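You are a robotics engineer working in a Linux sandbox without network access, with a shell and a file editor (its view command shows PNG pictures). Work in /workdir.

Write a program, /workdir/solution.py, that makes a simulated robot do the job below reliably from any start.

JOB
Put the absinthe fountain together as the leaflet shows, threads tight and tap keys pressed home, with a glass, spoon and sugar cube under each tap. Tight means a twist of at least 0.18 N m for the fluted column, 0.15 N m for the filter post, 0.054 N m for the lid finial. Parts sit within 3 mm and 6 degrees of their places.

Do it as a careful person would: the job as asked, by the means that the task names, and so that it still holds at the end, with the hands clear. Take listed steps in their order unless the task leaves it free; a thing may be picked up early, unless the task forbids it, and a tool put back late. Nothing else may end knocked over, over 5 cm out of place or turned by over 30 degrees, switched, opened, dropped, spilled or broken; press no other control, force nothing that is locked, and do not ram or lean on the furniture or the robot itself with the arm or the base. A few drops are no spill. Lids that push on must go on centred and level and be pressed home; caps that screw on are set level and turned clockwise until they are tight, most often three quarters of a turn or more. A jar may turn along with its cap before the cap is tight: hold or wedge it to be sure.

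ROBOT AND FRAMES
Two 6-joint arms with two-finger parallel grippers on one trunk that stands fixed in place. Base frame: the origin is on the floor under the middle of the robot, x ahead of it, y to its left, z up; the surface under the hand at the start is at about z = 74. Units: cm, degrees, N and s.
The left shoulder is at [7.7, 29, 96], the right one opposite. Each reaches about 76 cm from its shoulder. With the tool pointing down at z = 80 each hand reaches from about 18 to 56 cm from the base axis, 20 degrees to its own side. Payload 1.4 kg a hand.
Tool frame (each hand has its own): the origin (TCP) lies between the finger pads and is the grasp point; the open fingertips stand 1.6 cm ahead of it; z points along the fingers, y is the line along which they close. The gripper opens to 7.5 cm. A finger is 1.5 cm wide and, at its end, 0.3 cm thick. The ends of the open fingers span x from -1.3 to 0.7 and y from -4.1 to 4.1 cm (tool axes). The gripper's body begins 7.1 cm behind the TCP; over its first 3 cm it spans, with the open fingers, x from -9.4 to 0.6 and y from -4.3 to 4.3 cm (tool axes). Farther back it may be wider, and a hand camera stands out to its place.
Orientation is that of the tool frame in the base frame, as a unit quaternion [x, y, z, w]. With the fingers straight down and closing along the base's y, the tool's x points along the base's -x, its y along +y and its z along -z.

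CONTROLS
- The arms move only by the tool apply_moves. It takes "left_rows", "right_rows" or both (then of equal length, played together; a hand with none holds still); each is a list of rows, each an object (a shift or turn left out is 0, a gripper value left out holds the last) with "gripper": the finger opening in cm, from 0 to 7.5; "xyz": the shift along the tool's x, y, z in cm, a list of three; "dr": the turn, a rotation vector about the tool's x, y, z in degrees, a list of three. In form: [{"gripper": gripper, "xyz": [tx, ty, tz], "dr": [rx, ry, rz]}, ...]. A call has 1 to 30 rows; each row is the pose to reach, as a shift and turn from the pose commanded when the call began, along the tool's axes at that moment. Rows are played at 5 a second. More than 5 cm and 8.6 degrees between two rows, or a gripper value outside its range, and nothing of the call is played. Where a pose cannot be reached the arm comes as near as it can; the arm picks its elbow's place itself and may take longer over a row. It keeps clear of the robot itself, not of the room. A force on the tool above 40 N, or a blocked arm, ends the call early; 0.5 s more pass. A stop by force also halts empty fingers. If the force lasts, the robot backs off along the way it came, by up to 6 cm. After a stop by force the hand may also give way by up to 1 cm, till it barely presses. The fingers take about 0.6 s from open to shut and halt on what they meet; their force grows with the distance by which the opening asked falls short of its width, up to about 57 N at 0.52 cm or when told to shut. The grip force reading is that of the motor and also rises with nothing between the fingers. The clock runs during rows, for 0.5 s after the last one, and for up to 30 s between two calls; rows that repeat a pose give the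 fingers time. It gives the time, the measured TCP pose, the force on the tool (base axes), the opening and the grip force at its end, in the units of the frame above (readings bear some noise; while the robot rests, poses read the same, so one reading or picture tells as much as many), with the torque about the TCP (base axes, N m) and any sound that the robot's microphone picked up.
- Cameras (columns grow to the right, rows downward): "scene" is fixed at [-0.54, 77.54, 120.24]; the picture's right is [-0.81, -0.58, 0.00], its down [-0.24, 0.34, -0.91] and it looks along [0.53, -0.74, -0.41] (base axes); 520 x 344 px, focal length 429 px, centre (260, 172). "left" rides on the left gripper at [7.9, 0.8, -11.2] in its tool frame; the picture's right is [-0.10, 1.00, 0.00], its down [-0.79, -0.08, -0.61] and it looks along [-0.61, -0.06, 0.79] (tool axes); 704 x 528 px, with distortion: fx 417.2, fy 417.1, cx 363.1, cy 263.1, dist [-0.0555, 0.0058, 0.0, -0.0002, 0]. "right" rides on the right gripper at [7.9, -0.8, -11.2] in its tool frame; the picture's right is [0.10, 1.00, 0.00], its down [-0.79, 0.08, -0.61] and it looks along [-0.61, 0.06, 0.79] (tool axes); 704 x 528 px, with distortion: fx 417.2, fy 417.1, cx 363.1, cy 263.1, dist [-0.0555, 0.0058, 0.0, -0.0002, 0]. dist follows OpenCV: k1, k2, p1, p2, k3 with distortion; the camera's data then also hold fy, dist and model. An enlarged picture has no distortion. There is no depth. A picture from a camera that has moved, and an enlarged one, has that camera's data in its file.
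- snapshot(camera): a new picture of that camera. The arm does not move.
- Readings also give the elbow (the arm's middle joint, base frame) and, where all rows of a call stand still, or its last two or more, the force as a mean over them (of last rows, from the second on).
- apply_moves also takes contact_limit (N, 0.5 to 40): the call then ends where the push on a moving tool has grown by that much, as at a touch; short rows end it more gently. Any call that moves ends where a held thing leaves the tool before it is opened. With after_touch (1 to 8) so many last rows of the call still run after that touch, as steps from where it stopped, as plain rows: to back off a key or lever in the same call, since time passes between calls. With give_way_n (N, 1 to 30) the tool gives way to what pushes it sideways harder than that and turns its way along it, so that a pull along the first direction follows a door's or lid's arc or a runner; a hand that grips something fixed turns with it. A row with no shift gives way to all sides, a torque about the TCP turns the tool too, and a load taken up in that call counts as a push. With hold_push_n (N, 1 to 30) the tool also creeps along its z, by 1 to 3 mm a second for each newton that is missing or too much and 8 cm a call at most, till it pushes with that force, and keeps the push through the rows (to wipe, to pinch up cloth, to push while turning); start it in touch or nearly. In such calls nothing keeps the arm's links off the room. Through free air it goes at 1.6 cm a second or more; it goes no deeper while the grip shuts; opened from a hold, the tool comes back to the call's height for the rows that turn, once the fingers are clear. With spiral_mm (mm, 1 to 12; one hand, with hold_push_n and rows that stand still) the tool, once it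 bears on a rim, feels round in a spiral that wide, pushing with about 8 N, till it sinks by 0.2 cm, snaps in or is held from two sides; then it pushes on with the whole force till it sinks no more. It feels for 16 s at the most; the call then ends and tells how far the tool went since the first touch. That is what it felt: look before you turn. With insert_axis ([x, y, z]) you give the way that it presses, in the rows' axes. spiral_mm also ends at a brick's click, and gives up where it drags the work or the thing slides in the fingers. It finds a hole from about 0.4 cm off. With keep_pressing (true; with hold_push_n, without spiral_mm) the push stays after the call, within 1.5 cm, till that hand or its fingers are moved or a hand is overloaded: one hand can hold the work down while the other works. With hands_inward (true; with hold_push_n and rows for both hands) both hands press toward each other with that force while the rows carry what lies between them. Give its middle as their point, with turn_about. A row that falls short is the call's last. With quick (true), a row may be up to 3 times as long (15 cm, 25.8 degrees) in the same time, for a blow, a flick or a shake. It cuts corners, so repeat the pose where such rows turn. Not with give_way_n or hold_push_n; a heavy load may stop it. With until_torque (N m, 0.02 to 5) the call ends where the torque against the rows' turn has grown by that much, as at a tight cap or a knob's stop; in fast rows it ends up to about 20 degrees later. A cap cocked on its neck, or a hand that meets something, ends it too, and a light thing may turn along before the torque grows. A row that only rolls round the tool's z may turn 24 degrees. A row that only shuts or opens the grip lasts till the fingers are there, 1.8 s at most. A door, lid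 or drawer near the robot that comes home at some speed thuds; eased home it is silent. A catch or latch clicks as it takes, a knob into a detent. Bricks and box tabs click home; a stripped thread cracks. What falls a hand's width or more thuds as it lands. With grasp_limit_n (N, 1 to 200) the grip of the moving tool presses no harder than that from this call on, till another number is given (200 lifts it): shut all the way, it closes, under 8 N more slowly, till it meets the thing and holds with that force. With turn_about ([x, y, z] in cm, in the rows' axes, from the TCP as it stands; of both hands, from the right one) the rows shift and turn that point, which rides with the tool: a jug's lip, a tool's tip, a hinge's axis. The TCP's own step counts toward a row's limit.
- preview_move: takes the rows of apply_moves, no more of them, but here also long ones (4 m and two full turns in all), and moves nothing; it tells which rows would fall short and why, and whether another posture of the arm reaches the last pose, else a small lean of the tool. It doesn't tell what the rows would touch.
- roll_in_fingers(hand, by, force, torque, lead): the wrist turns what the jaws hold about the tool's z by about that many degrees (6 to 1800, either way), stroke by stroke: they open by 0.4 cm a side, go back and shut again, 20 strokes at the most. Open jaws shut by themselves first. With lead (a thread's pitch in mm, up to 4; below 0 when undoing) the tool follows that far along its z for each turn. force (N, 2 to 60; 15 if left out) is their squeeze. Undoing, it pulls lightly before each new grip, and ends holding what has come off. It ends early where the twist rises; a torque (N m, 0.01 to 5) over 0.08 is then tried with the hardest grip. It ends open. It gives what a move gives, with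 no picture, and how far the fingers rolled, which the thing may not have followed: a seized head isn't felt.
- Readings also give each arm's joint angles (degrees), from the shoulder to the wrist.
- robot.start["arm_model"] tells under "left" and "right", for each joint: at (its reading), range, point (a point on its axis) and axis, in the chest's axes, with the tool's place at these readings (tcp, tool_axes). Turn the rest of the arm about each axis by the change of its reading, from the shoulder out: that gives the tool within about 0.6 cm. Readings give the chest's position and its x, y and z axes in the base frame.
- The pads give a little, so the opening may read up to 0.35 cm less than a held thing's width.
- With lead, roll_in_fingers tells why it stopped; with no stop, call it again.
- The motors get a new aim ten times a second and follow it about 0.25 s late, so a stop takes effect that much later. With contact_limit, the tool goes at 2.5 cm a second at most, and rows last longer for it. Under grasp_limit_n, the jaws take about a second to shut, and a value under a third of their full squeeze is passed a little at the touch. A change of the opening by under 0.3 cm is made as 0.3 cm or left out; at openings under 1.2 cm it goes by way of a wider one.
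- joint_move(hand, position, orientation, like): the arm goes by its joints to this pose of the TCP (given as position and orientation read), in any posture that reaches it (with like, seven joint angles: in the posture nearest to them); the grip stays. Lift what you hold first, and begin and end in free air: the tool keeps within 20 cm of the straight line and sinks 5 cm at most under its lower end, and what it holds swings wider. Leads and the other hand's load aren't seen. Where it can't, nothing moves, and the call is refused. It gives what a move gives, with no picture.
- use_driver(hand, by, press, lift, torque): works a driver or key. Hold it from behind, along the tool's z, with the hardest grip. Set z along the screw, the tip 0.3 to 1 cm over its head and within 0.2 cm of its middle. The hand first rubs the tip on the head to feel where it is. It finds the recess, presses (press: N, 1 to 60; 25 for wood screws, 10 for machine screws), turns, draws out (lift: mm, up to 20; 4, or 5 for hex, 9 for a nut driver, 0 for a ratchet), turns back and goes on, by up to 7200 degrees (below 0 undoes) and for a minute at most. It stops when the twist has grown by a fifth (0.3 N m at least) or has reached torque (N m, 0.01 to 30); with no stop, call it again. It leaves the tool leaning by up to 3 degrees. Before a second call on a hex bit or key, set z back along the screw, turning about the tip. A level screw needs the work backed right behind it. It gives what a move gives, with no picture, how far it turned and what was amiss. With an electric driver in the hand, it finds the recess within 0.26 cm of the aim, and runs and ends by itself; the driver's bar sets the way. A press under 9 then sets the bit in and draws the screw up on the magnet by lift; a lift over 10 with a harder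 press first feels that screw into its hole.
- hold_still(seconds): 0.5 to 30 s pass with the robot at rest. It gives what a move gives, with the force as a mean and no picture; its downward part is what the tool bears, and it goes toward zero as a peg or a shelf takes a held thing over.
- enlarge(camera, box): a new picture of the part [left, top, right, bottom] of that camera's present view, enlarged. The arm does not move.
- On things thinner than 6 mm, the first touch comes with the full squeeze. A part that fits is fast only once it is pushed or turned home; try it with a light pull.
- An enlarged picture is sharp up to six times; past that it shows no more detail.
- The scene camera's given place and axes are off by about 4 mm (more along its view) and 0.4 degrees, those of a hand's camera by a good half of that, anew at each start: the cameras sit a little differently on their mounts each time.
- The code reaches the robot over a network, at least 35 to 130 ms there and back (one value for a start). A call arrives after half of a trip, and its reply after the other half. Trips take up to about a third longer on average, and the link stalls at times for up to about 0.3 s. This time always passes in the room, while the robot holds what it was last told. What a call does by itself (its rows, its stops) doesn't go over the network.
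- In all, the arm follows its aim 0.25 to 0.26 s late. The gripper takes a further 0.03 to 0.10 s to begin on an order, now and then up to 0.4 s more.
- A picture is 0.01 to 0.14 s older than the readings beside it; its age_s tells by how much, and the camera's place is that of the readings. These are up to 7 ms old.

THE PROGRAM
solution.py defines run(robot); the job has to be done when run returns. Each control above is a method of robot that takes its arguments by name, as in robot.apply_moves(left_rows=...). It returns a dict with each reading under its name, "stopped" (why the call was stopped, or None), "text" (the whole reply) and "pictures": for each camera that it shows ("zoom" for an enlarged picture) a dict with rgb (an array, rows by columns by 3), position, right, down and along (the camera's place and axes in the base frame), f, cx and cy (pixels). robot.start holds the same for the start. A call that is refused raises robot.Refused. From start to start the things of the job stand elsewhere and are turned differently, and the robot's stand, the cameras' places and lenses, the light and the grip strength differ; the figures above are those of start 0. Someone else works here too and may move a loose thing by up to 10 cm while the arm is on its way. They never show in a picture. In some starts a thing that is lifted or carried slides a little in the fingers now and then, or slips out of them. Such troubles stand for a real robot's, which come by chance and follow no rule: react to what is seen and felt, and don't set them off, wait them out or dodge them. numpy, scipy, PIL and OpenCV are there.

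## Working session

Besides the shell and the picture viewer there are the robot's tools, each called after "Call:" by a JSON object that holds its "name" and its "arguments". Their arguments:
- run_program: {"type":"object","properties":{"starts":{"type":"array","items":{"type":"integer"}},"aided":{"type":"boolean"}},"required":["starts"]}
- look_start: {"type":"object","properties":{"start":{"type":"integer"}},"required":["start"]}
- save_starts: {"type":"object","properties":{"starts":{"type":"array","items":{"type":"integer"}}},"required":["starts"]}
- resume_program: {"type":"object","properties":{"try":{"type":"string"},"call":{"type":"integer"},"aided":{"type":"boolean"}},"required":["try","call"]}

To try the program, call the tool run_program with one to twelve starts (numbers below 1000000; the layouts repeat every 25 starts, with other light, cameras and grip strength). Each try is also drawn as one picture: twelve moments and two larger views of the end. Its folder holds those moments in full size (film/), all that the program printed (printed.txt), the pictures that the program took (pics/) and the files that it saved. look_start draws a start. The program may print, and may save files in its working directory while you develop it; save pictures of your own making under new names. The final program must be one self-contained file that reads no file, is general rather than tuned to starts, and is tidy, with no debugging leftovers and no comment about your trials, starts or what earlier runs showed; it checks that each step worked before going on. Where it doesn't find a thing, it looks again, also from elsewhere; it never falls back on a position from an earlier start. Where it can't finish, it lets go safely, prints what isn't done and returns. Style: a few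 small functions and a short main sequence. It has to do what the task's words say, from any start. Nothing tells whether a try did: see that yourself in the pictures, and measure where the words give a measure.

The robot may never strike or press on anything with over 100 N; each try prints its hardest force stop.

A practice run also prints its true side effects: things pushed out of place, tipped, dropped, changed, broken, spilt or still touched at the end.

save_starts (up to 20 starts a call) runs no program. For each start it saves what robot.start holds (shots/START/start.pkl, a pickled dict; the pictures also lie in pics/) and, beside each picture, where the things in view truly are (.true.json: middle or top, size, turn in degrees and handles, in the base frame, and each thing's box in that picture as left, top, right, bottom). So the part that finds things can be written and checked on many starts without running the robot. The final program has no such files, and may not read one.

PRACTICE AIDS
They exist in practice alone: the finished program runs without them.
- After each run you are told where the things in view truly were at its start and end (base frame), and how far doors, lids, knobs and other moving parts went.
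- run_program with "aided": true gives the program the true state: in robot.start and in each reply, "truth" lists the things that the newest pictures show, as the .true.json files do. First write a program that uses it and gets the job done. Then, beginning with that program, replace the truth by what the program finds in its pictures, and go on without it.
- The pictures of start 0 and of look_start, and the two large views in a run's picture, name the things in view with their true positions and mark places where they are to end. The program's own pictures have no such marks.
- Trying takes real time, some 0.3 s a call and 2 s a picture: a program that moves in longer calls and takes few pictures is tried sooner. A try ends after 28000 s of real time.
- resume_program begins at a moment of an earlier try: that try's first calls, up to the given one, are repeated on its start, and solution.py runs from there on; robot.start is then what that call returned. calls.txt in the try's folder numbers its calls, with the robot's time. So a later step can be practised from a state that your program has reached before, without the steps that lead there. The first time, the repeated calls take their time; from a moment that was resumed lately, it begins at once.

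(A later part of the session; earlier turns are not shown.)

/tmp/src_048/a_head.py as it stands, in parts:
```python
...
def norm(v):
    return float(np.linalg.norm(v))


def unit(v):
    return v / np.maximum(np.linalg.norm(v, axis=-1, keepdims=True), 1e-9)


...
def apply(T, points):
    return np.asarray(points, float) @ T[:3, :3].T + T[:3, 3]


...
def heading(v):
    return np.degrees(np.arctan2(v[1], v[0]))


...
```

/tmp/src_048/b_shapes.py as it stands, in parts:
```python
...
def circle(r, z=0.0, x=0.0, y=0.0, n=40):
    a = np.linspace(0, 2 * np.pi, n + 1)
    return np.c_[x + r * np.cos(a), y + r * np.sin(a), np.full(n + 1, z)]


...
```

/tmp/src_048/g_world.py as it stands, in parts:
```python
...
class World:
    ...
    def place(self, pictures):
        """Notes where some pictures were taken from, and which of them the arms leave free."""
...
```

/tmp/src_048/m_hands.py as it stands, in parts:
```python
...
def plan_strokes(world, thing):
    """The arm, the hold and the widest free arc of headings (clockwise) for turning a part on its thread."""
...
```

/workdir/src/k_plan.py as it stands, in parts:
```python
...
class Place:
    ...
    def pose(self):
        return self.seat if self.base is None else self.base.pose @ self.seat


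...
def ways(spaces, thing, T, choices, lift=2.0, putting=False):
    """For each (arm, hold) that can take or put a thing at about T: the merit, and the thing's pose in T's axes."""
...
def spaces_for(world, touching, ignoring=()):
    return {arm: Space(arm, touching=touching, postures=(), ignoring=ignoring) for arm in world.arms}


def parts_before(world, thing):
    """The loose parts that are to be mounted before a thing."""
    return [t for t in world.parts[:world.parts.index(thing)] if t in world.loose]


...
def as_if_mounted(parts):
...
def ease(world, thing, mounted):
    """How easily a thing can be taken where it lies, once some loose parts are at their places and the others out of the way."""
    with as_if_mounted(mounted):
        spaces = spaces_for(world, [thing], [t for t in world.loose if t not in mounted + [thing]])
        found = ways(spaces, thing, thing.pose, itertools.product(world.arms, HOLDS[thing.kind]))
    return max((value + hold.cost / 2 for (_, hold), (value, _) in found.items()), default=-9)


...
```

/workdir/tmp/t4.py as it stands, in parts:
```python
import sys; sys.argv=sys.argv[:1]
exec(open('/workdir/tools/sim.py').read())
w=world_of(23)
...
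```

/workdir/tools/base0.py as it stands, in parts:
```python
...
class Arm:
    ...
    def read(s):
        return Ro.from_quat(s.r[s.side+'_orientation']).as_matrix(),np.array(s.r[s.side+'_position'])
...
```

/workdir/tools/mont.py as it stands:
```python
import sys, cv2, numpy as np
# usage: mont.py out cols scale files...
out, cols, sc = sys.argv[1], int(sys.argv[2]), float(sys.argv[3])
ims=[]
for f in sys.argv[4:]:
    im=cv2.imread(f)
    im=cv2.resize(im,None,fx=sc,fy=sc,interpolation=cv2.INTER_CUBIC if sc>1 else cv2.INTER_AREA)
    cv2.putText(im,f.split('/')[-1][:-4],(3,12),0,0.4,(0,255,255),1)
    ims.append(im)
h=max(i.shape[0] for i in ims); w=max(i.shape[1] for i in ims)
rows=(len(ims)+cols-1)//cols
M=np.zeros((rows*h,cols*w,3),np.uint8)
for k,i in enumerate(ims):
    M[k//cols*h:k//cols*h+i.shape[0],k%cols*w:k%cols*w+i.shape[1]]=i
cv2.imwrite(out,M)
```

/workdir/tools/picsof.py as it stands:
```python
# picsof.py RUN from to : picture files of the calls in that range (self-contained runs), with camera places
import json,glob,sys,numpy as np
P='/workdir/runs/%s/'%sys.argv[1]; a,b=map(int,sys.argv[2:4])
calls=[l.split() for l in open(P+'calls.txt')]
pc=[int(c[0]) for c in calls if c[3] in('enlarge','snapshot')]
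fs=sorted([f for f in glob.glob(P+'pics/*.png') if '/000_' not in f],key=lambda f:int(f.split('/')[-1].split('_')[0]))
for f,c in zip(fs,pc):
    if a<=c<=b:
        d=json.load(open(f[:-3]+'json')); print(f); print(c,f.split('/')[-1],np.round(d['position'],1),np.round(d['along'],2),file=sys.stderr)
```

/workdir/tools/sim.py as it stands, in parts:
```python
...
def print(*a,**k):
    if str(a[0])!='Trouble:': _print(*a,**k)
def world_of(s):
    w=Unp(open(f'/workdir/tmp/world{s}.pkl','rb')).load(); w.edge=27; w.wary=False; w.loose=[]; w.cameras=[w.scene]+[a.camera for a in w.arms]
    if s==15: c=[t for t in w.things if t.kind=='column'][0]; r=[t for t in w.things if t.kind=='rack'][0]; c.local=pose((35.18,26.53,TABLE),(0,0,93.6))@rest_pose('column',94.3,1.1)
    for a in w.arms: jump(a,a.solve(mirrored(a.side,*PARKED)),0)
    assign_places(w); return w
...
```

View /workdir/tmp/m.png

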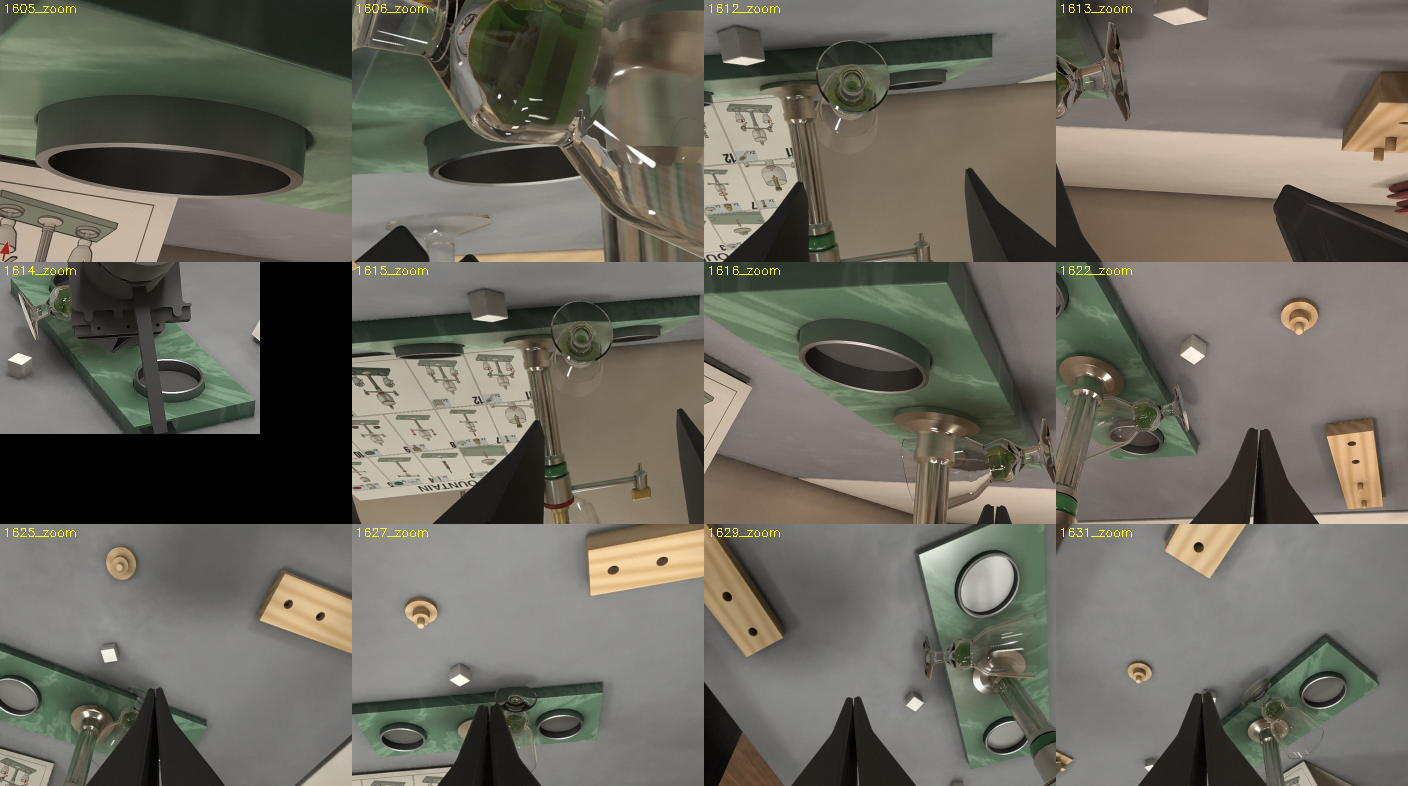

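```bash
cd /workdir; python3 tools/mont.py tmp/m.png 4 0.6 $(python3 tools/picsof.py 048_start23 615 645 | sed -n '1,2p;7,13p'); cat tmp/o1
```

```text
20 OK 58s fini:rG/-4> post:l22/-3> key:rG/-4>615 668_zoom.png [33.9 -1.3 79.4] [0.59 0.77 0.24]
616 669_zoom.png [28.  38.1 88.2] [ 0.47 -0.86 -0.19]
620 674_zoom.png [32.6  6.7 80.4] [ 0.75 -0.66  0.  ]
621 675_zoom.png [ 20.8 -24.6  95.5] [ 0.56  0.69 -0.46]
624 678_zoom.png [33.7  6.  79.3] [ 0.75 -0.66  0.01]
629 683_zoom.png [34.6  5.3 78.8] [ 0.75 -0.66  0.  ]
636 690_zoom.png [26.7  5.9 80.4] [ 0.65 -0.76  0.04]
637 691_zoom.png [ 20.8 -24.5  95.5] [ 0.56  0.69 -0.46]
641 695_zoom.png [46.1 -6.5 93. ] [ 0.14 -0.07 -0.99]
642 696_zoom.png [30.2 50.5 88.1] [ 0.48 -0.86 -0.2 ]
643 697_zoom.png [ 19.6 -78.2 125. ] [ 0.31  0.82 -0.47]
644 698_zoom.png [30.2 50.5 88.1] [ 0.48 -0.86 -0.2 ]
645 699_zoom.png [46.1 -6.5 93. ] [ 0.14 -0.07 -0.99]
```

View /workdir/tmp/m.png

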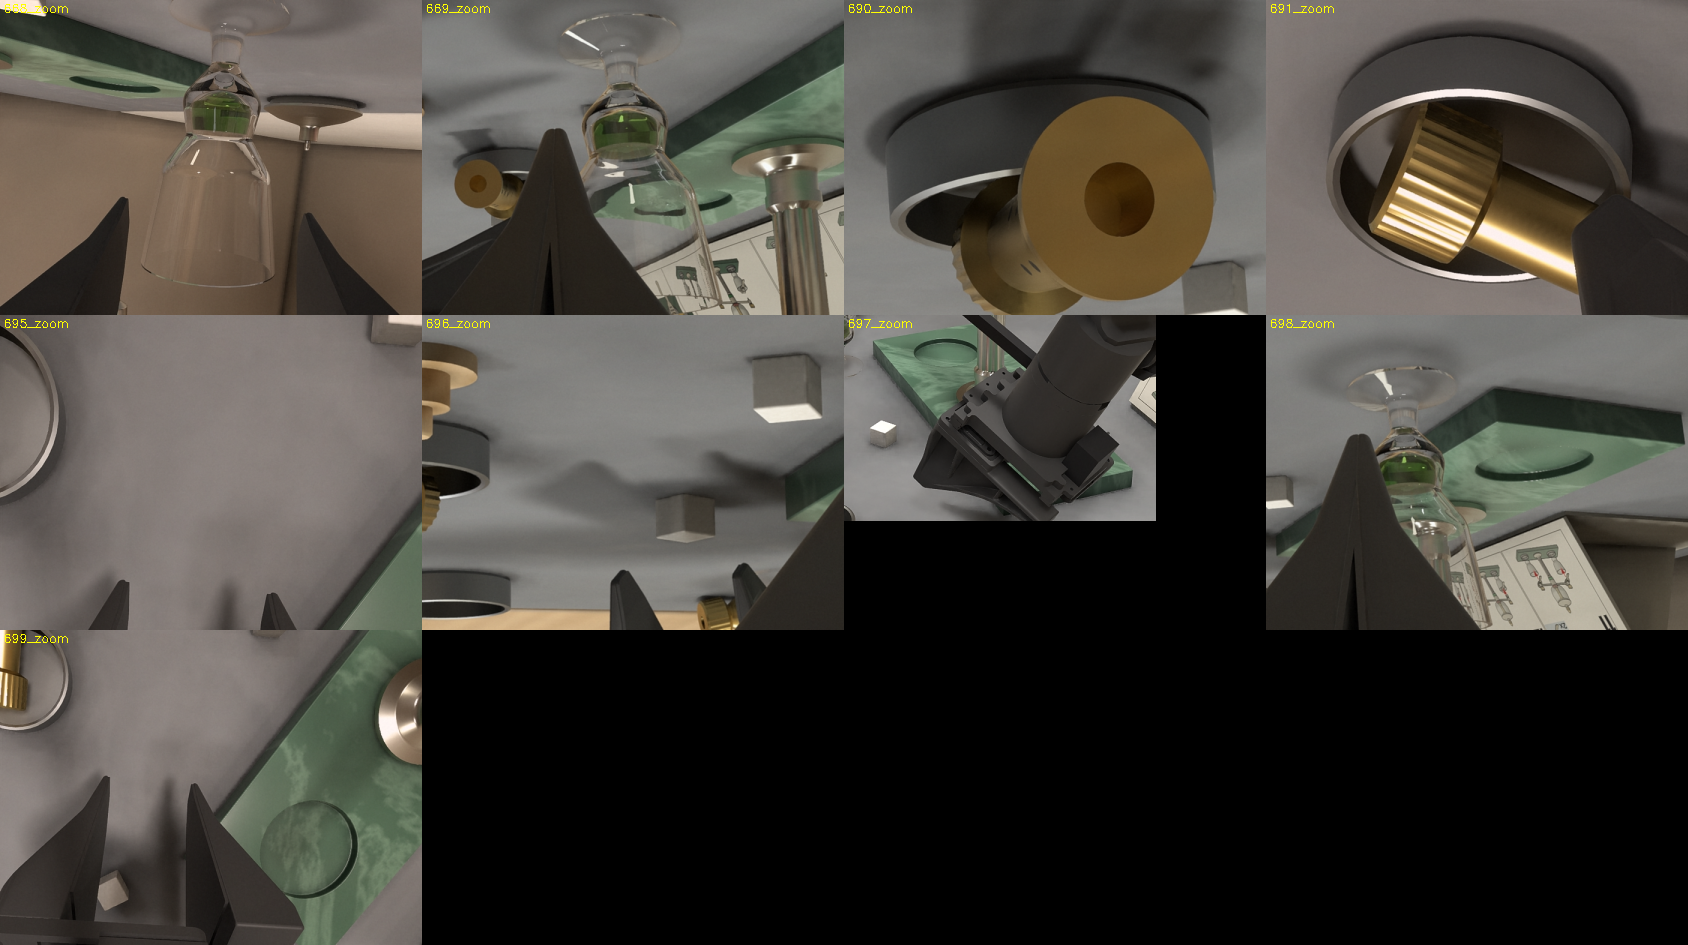

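```bash
cd /workdir; export OMP_NUM_THREADS=1 OPENBLAS_NUM_THREADS=1; cat tmp/o1; pgrep -af sim.py; grep -n '"plinth"' -A4 src/b_shapes.py; cat > tmp/t5.py <<'E'
import sys; A=sys.argv[1:]; sys.argv=sys.argv[:1]
exec(open('/workdir/tools/sim.py').read())
w=world_of(int(A[0])); im=np.full((800,1200,3),255,np.uint8)
def px(p): return (int(600-p[1]*10),int(900-p[0]*10))
for t in w.things:
    for p in apply(t.pose,t.shape.cloud): cv2.circle(im,px(p),1,(0,0,0) if t in w.parts else (0,120,0),-1)
    cv2.putText(im,t.kind,px(t.centre),0,.6,(0,0,255),2)
for a in w.arms: cv2.circle(im,px(a.shoulder.position),590,(255,0,0),1)
cv2.imwrite('/workdir/tmp/m.png',im); print(w.plinth.position,heading(w.plinth.pose[:3,0]))
E
python3 tmp/t5.py 8
```

```text
20 OK 58s fini:rG/-4> post:l22/-3> key:rG/-4>
185:    "plinth": Shape(box((-15, 15), (-5.5, 5.5), (0, 1.6), 0.5), Mark(circle(3, 1.6, 10), step=0.5),
186-                    Mark(circle(3, 1.6, -10), step=0.5), Lathe([(0.39, 1.6), (0.39, 4.9), (0.3, 5), (0, 5)]), step=0.8),
187-    "foot": Shape(Lathe([(0.46, 0), (2.9, 0), (2.9, 0.3), (2, 0.5), (1.3, 1.1), (1.3, 2.2), (0.46, 2.2), (0.46, 0)])),
188-    "column": Shape(Lathe([(0, 0), (1.4, 0), (1.4, 0.6), (1.15, 0.93), (1.15, 10.2), (1.4, 10.2), (1.4, 10.8), (0.39, 10.8),
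189-                           (0.39, 17.45), (0.28, 17.6), (0, 17.6)], step=0.25)),
[66.13  0.47 74.  ] 112.89779563119444
```

View /workdir/tmp/m.png

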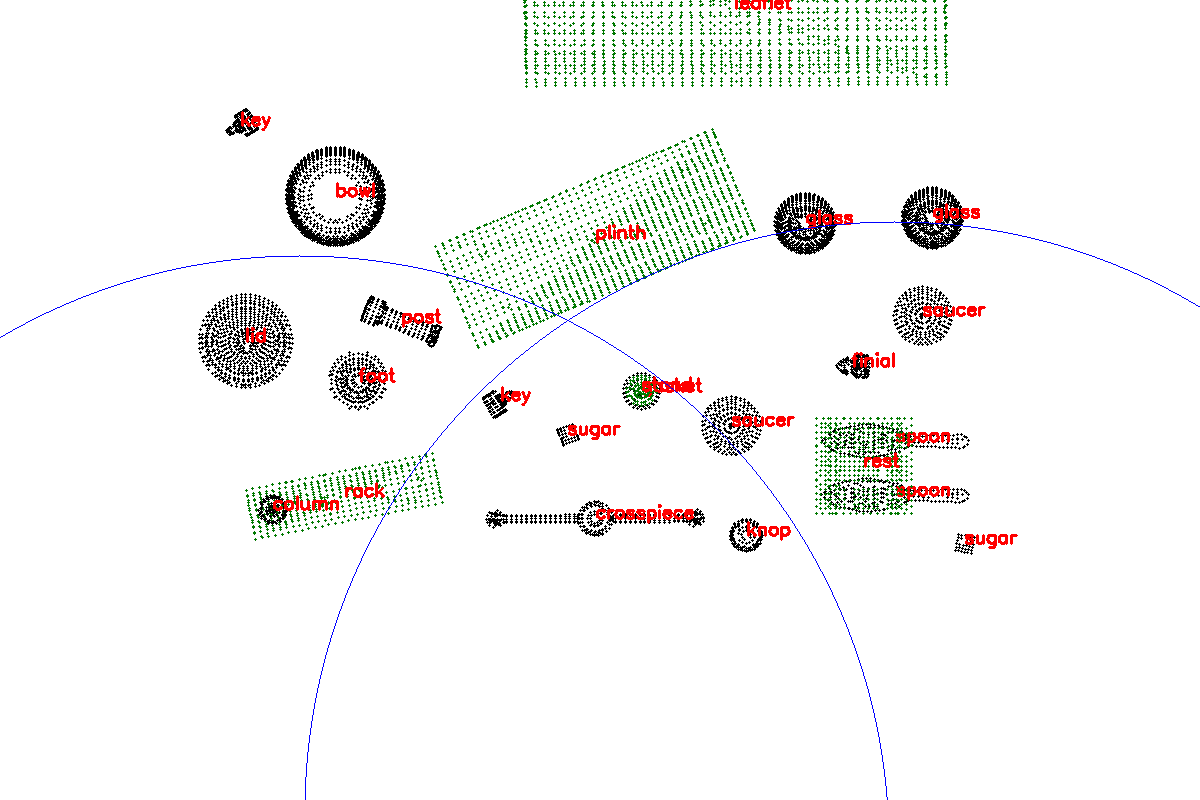

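```bash
cd /workdir; export OMP_NUM_THREADS=1 OPENBLAS_NUM_THREADS=1; cat > tmp/t6.py <<'E'
import sys; A=sys.argv[1:]; sys.argv=sys.argv[:1]
exec(open('/workdir/tools/sim.py').read())
w=world_of(8); P=w.plinth.local.copy(); print([a.shoulder.position for a in w.arms])
for t in w.parts:
    if t.kind in('key','finial','bowl','glass'): print(t.kind,t.position,'%.2f'%ease(w,t,[]))
for d in (0,3,4,4.7,6,8):
    w.plinth.local=pose(d*unit((w.arms[1].shoulder.position-P[:3,3])*(1,1,0)))@P; o=[]
    for t in w.parts:
        with as_if_mounted(parts_before(w,t)):
            e=ways(spaces_for(w,[t,t.place.base],w.parts[w.parts.index(t):]),t,t.place.pose,[k for k in itertools.product(w.arms,HOLDS[t.kind]) if k[1].use=='fit'],t.place.entry+.5,True)
            s='%s %.1f'%(t.kind[:4],max([v[0] for v in e.values()],default=-9))
            if t.kind in THREADS:
                with as_if_mounted([t]):
                    try: s+='/%d'%len(plan_strokes(w,t)[2])
                    except Failed: s+='/X'
            o.append(s)
    print(d,'%.1f'%norm((w.arms[1].shoulder.position-w.plinth.position)[:2]),' '.join(o),flush=True)
E
python3 tmp/t6.py; cat tmp/o1; ps aux | grep sim.py | head -2
```

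```text
[array([ 5.46, 30.04, 96.84]), array([  8.82, -29.44,  95.63])]
bowl [70.37 26.46 73.97] -0.00
finial [ 53.32 -26.72  75.29] -0.01
key [76.73 37.22 75.12] -9.00
key [50.68  8.78 75.24] -0.01
glass [ 67.71 -20.52  73.91] -0.00
glass [ 68.27 -33.24  73.89] -0.01
0 64.6 foot -0.1 colu -0.0/20 knop -0.3 cros -1.2 gask -1.1 bowl -0.1 post -9.0/X lid -0.6 fini -0.0/17 key -0.1 key -0.0 sauc -0.8 sauc -0.2 glas -0.0 glas -0.1 spoo -0.0 spoo -0.0 suga -0.7 suga -0.2
3 61.6 foot -0.0 colu -0.0/19 knop -0.2 cros -0.5 gask -0.9 bowl -0.1 post -2.1/9 lid -0.1 fini -0.0/17 key -0.1 key -0.1 sauc -0.7 sauc -0.2 glas -0.0 glas -0.1 spoo -0.0 spoo -0.0 suga -0.7 suga -0.2
4 60.6 foot -0.0 colu -0.0/19 knop -0.1 cros -0.4 gask -0.9 bowl -0.0 post -1.7/10 lid -0.1 fini -0.0/18 key -0.1 key -0.1 sauc -0.7 sauc -0.2 glas -0.0 glas -0.1 spoo -0.0 spoo -0.0 suga -0.7 suga -0.2
4.7 59.9 foot -0.0 colu -0.0/21 knop -0.1 cros -0.4 gask -0.9 bowl -0.0 post -1.6/11 lid -0.1 fini -0.0/19 key -0.1 key -0.1 sauc -0.8 sauc -0.2 glas -0.0 glas -0.1 spoo -0.0 spoo -0.0 suga -0.7 suga -0.2
6 58.6 foot -0.0 colu -0.0/20 knop -0.1 cros -0.4 gask -0.8 bowl -0.0 post -1.4/13 lid -0.1 fini -0.0/19 key -0.1 key -0.1 sauc -0.8 sauc -0.2 glas -0.0 glas -0.1 spoo -0.0 spoo -0.0 suga -0.7 suga -0.2
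8 56.6 foot -0.0 colu -0.0/22 knop -0.0 cros -0.4 gask -0.8 bowl -0.0 post -1.1/11 lid -0.0 fini -0.0/19 key -0.1 key -0.1 sauc -0.8 sauc -0.2 glas -0.0 glas -0.1 spoo -0.0 spoo -0.0 suga -0.7 suga -0.2
20 OK 58s fini:rG/-4> post:l22/-3> key:rG/-4>
21 OK 60s post:l38/-3> key:lG/-5> key:rG/-4> suga:r74/-3>
agent    24419  0.0  0.0   4320  2664 ?        S    03:32   0:00 grep sim.py
```

```bash
cd /workdir; ls; cat solution.py | head -5; cat tmp/o1 | tail -20; wc -l src/*.py; df -h . | tail -1
```

```text
__pycache__
pics
runs
shots
solution.py
src
start0
tmp
tools
exec(open('/workdir/tools/dev.py').read())
run=guard(lambda w: None)
20 OK 58s fini:rG/-4> post:l22/-3> key:rG/-4>
21 OK 60s post:l38/-3> key:lG/-5> key:rG/-4> suga:r74/-3>
   123 src/a_head.py
   216 src/b_shapes.py
   104 src/c_arm.py
   145 src/d_filter.py
   130 src/e_vision.py
   317 src/f_motion.py
   194 src/g_world.py
   372 src/h_find.py
   290 src/k_plan.py
   371 src/m_hands.py
   212 src/r_job.py
  2474 total
/dev/vda        252G   32G   50G  39% /
```

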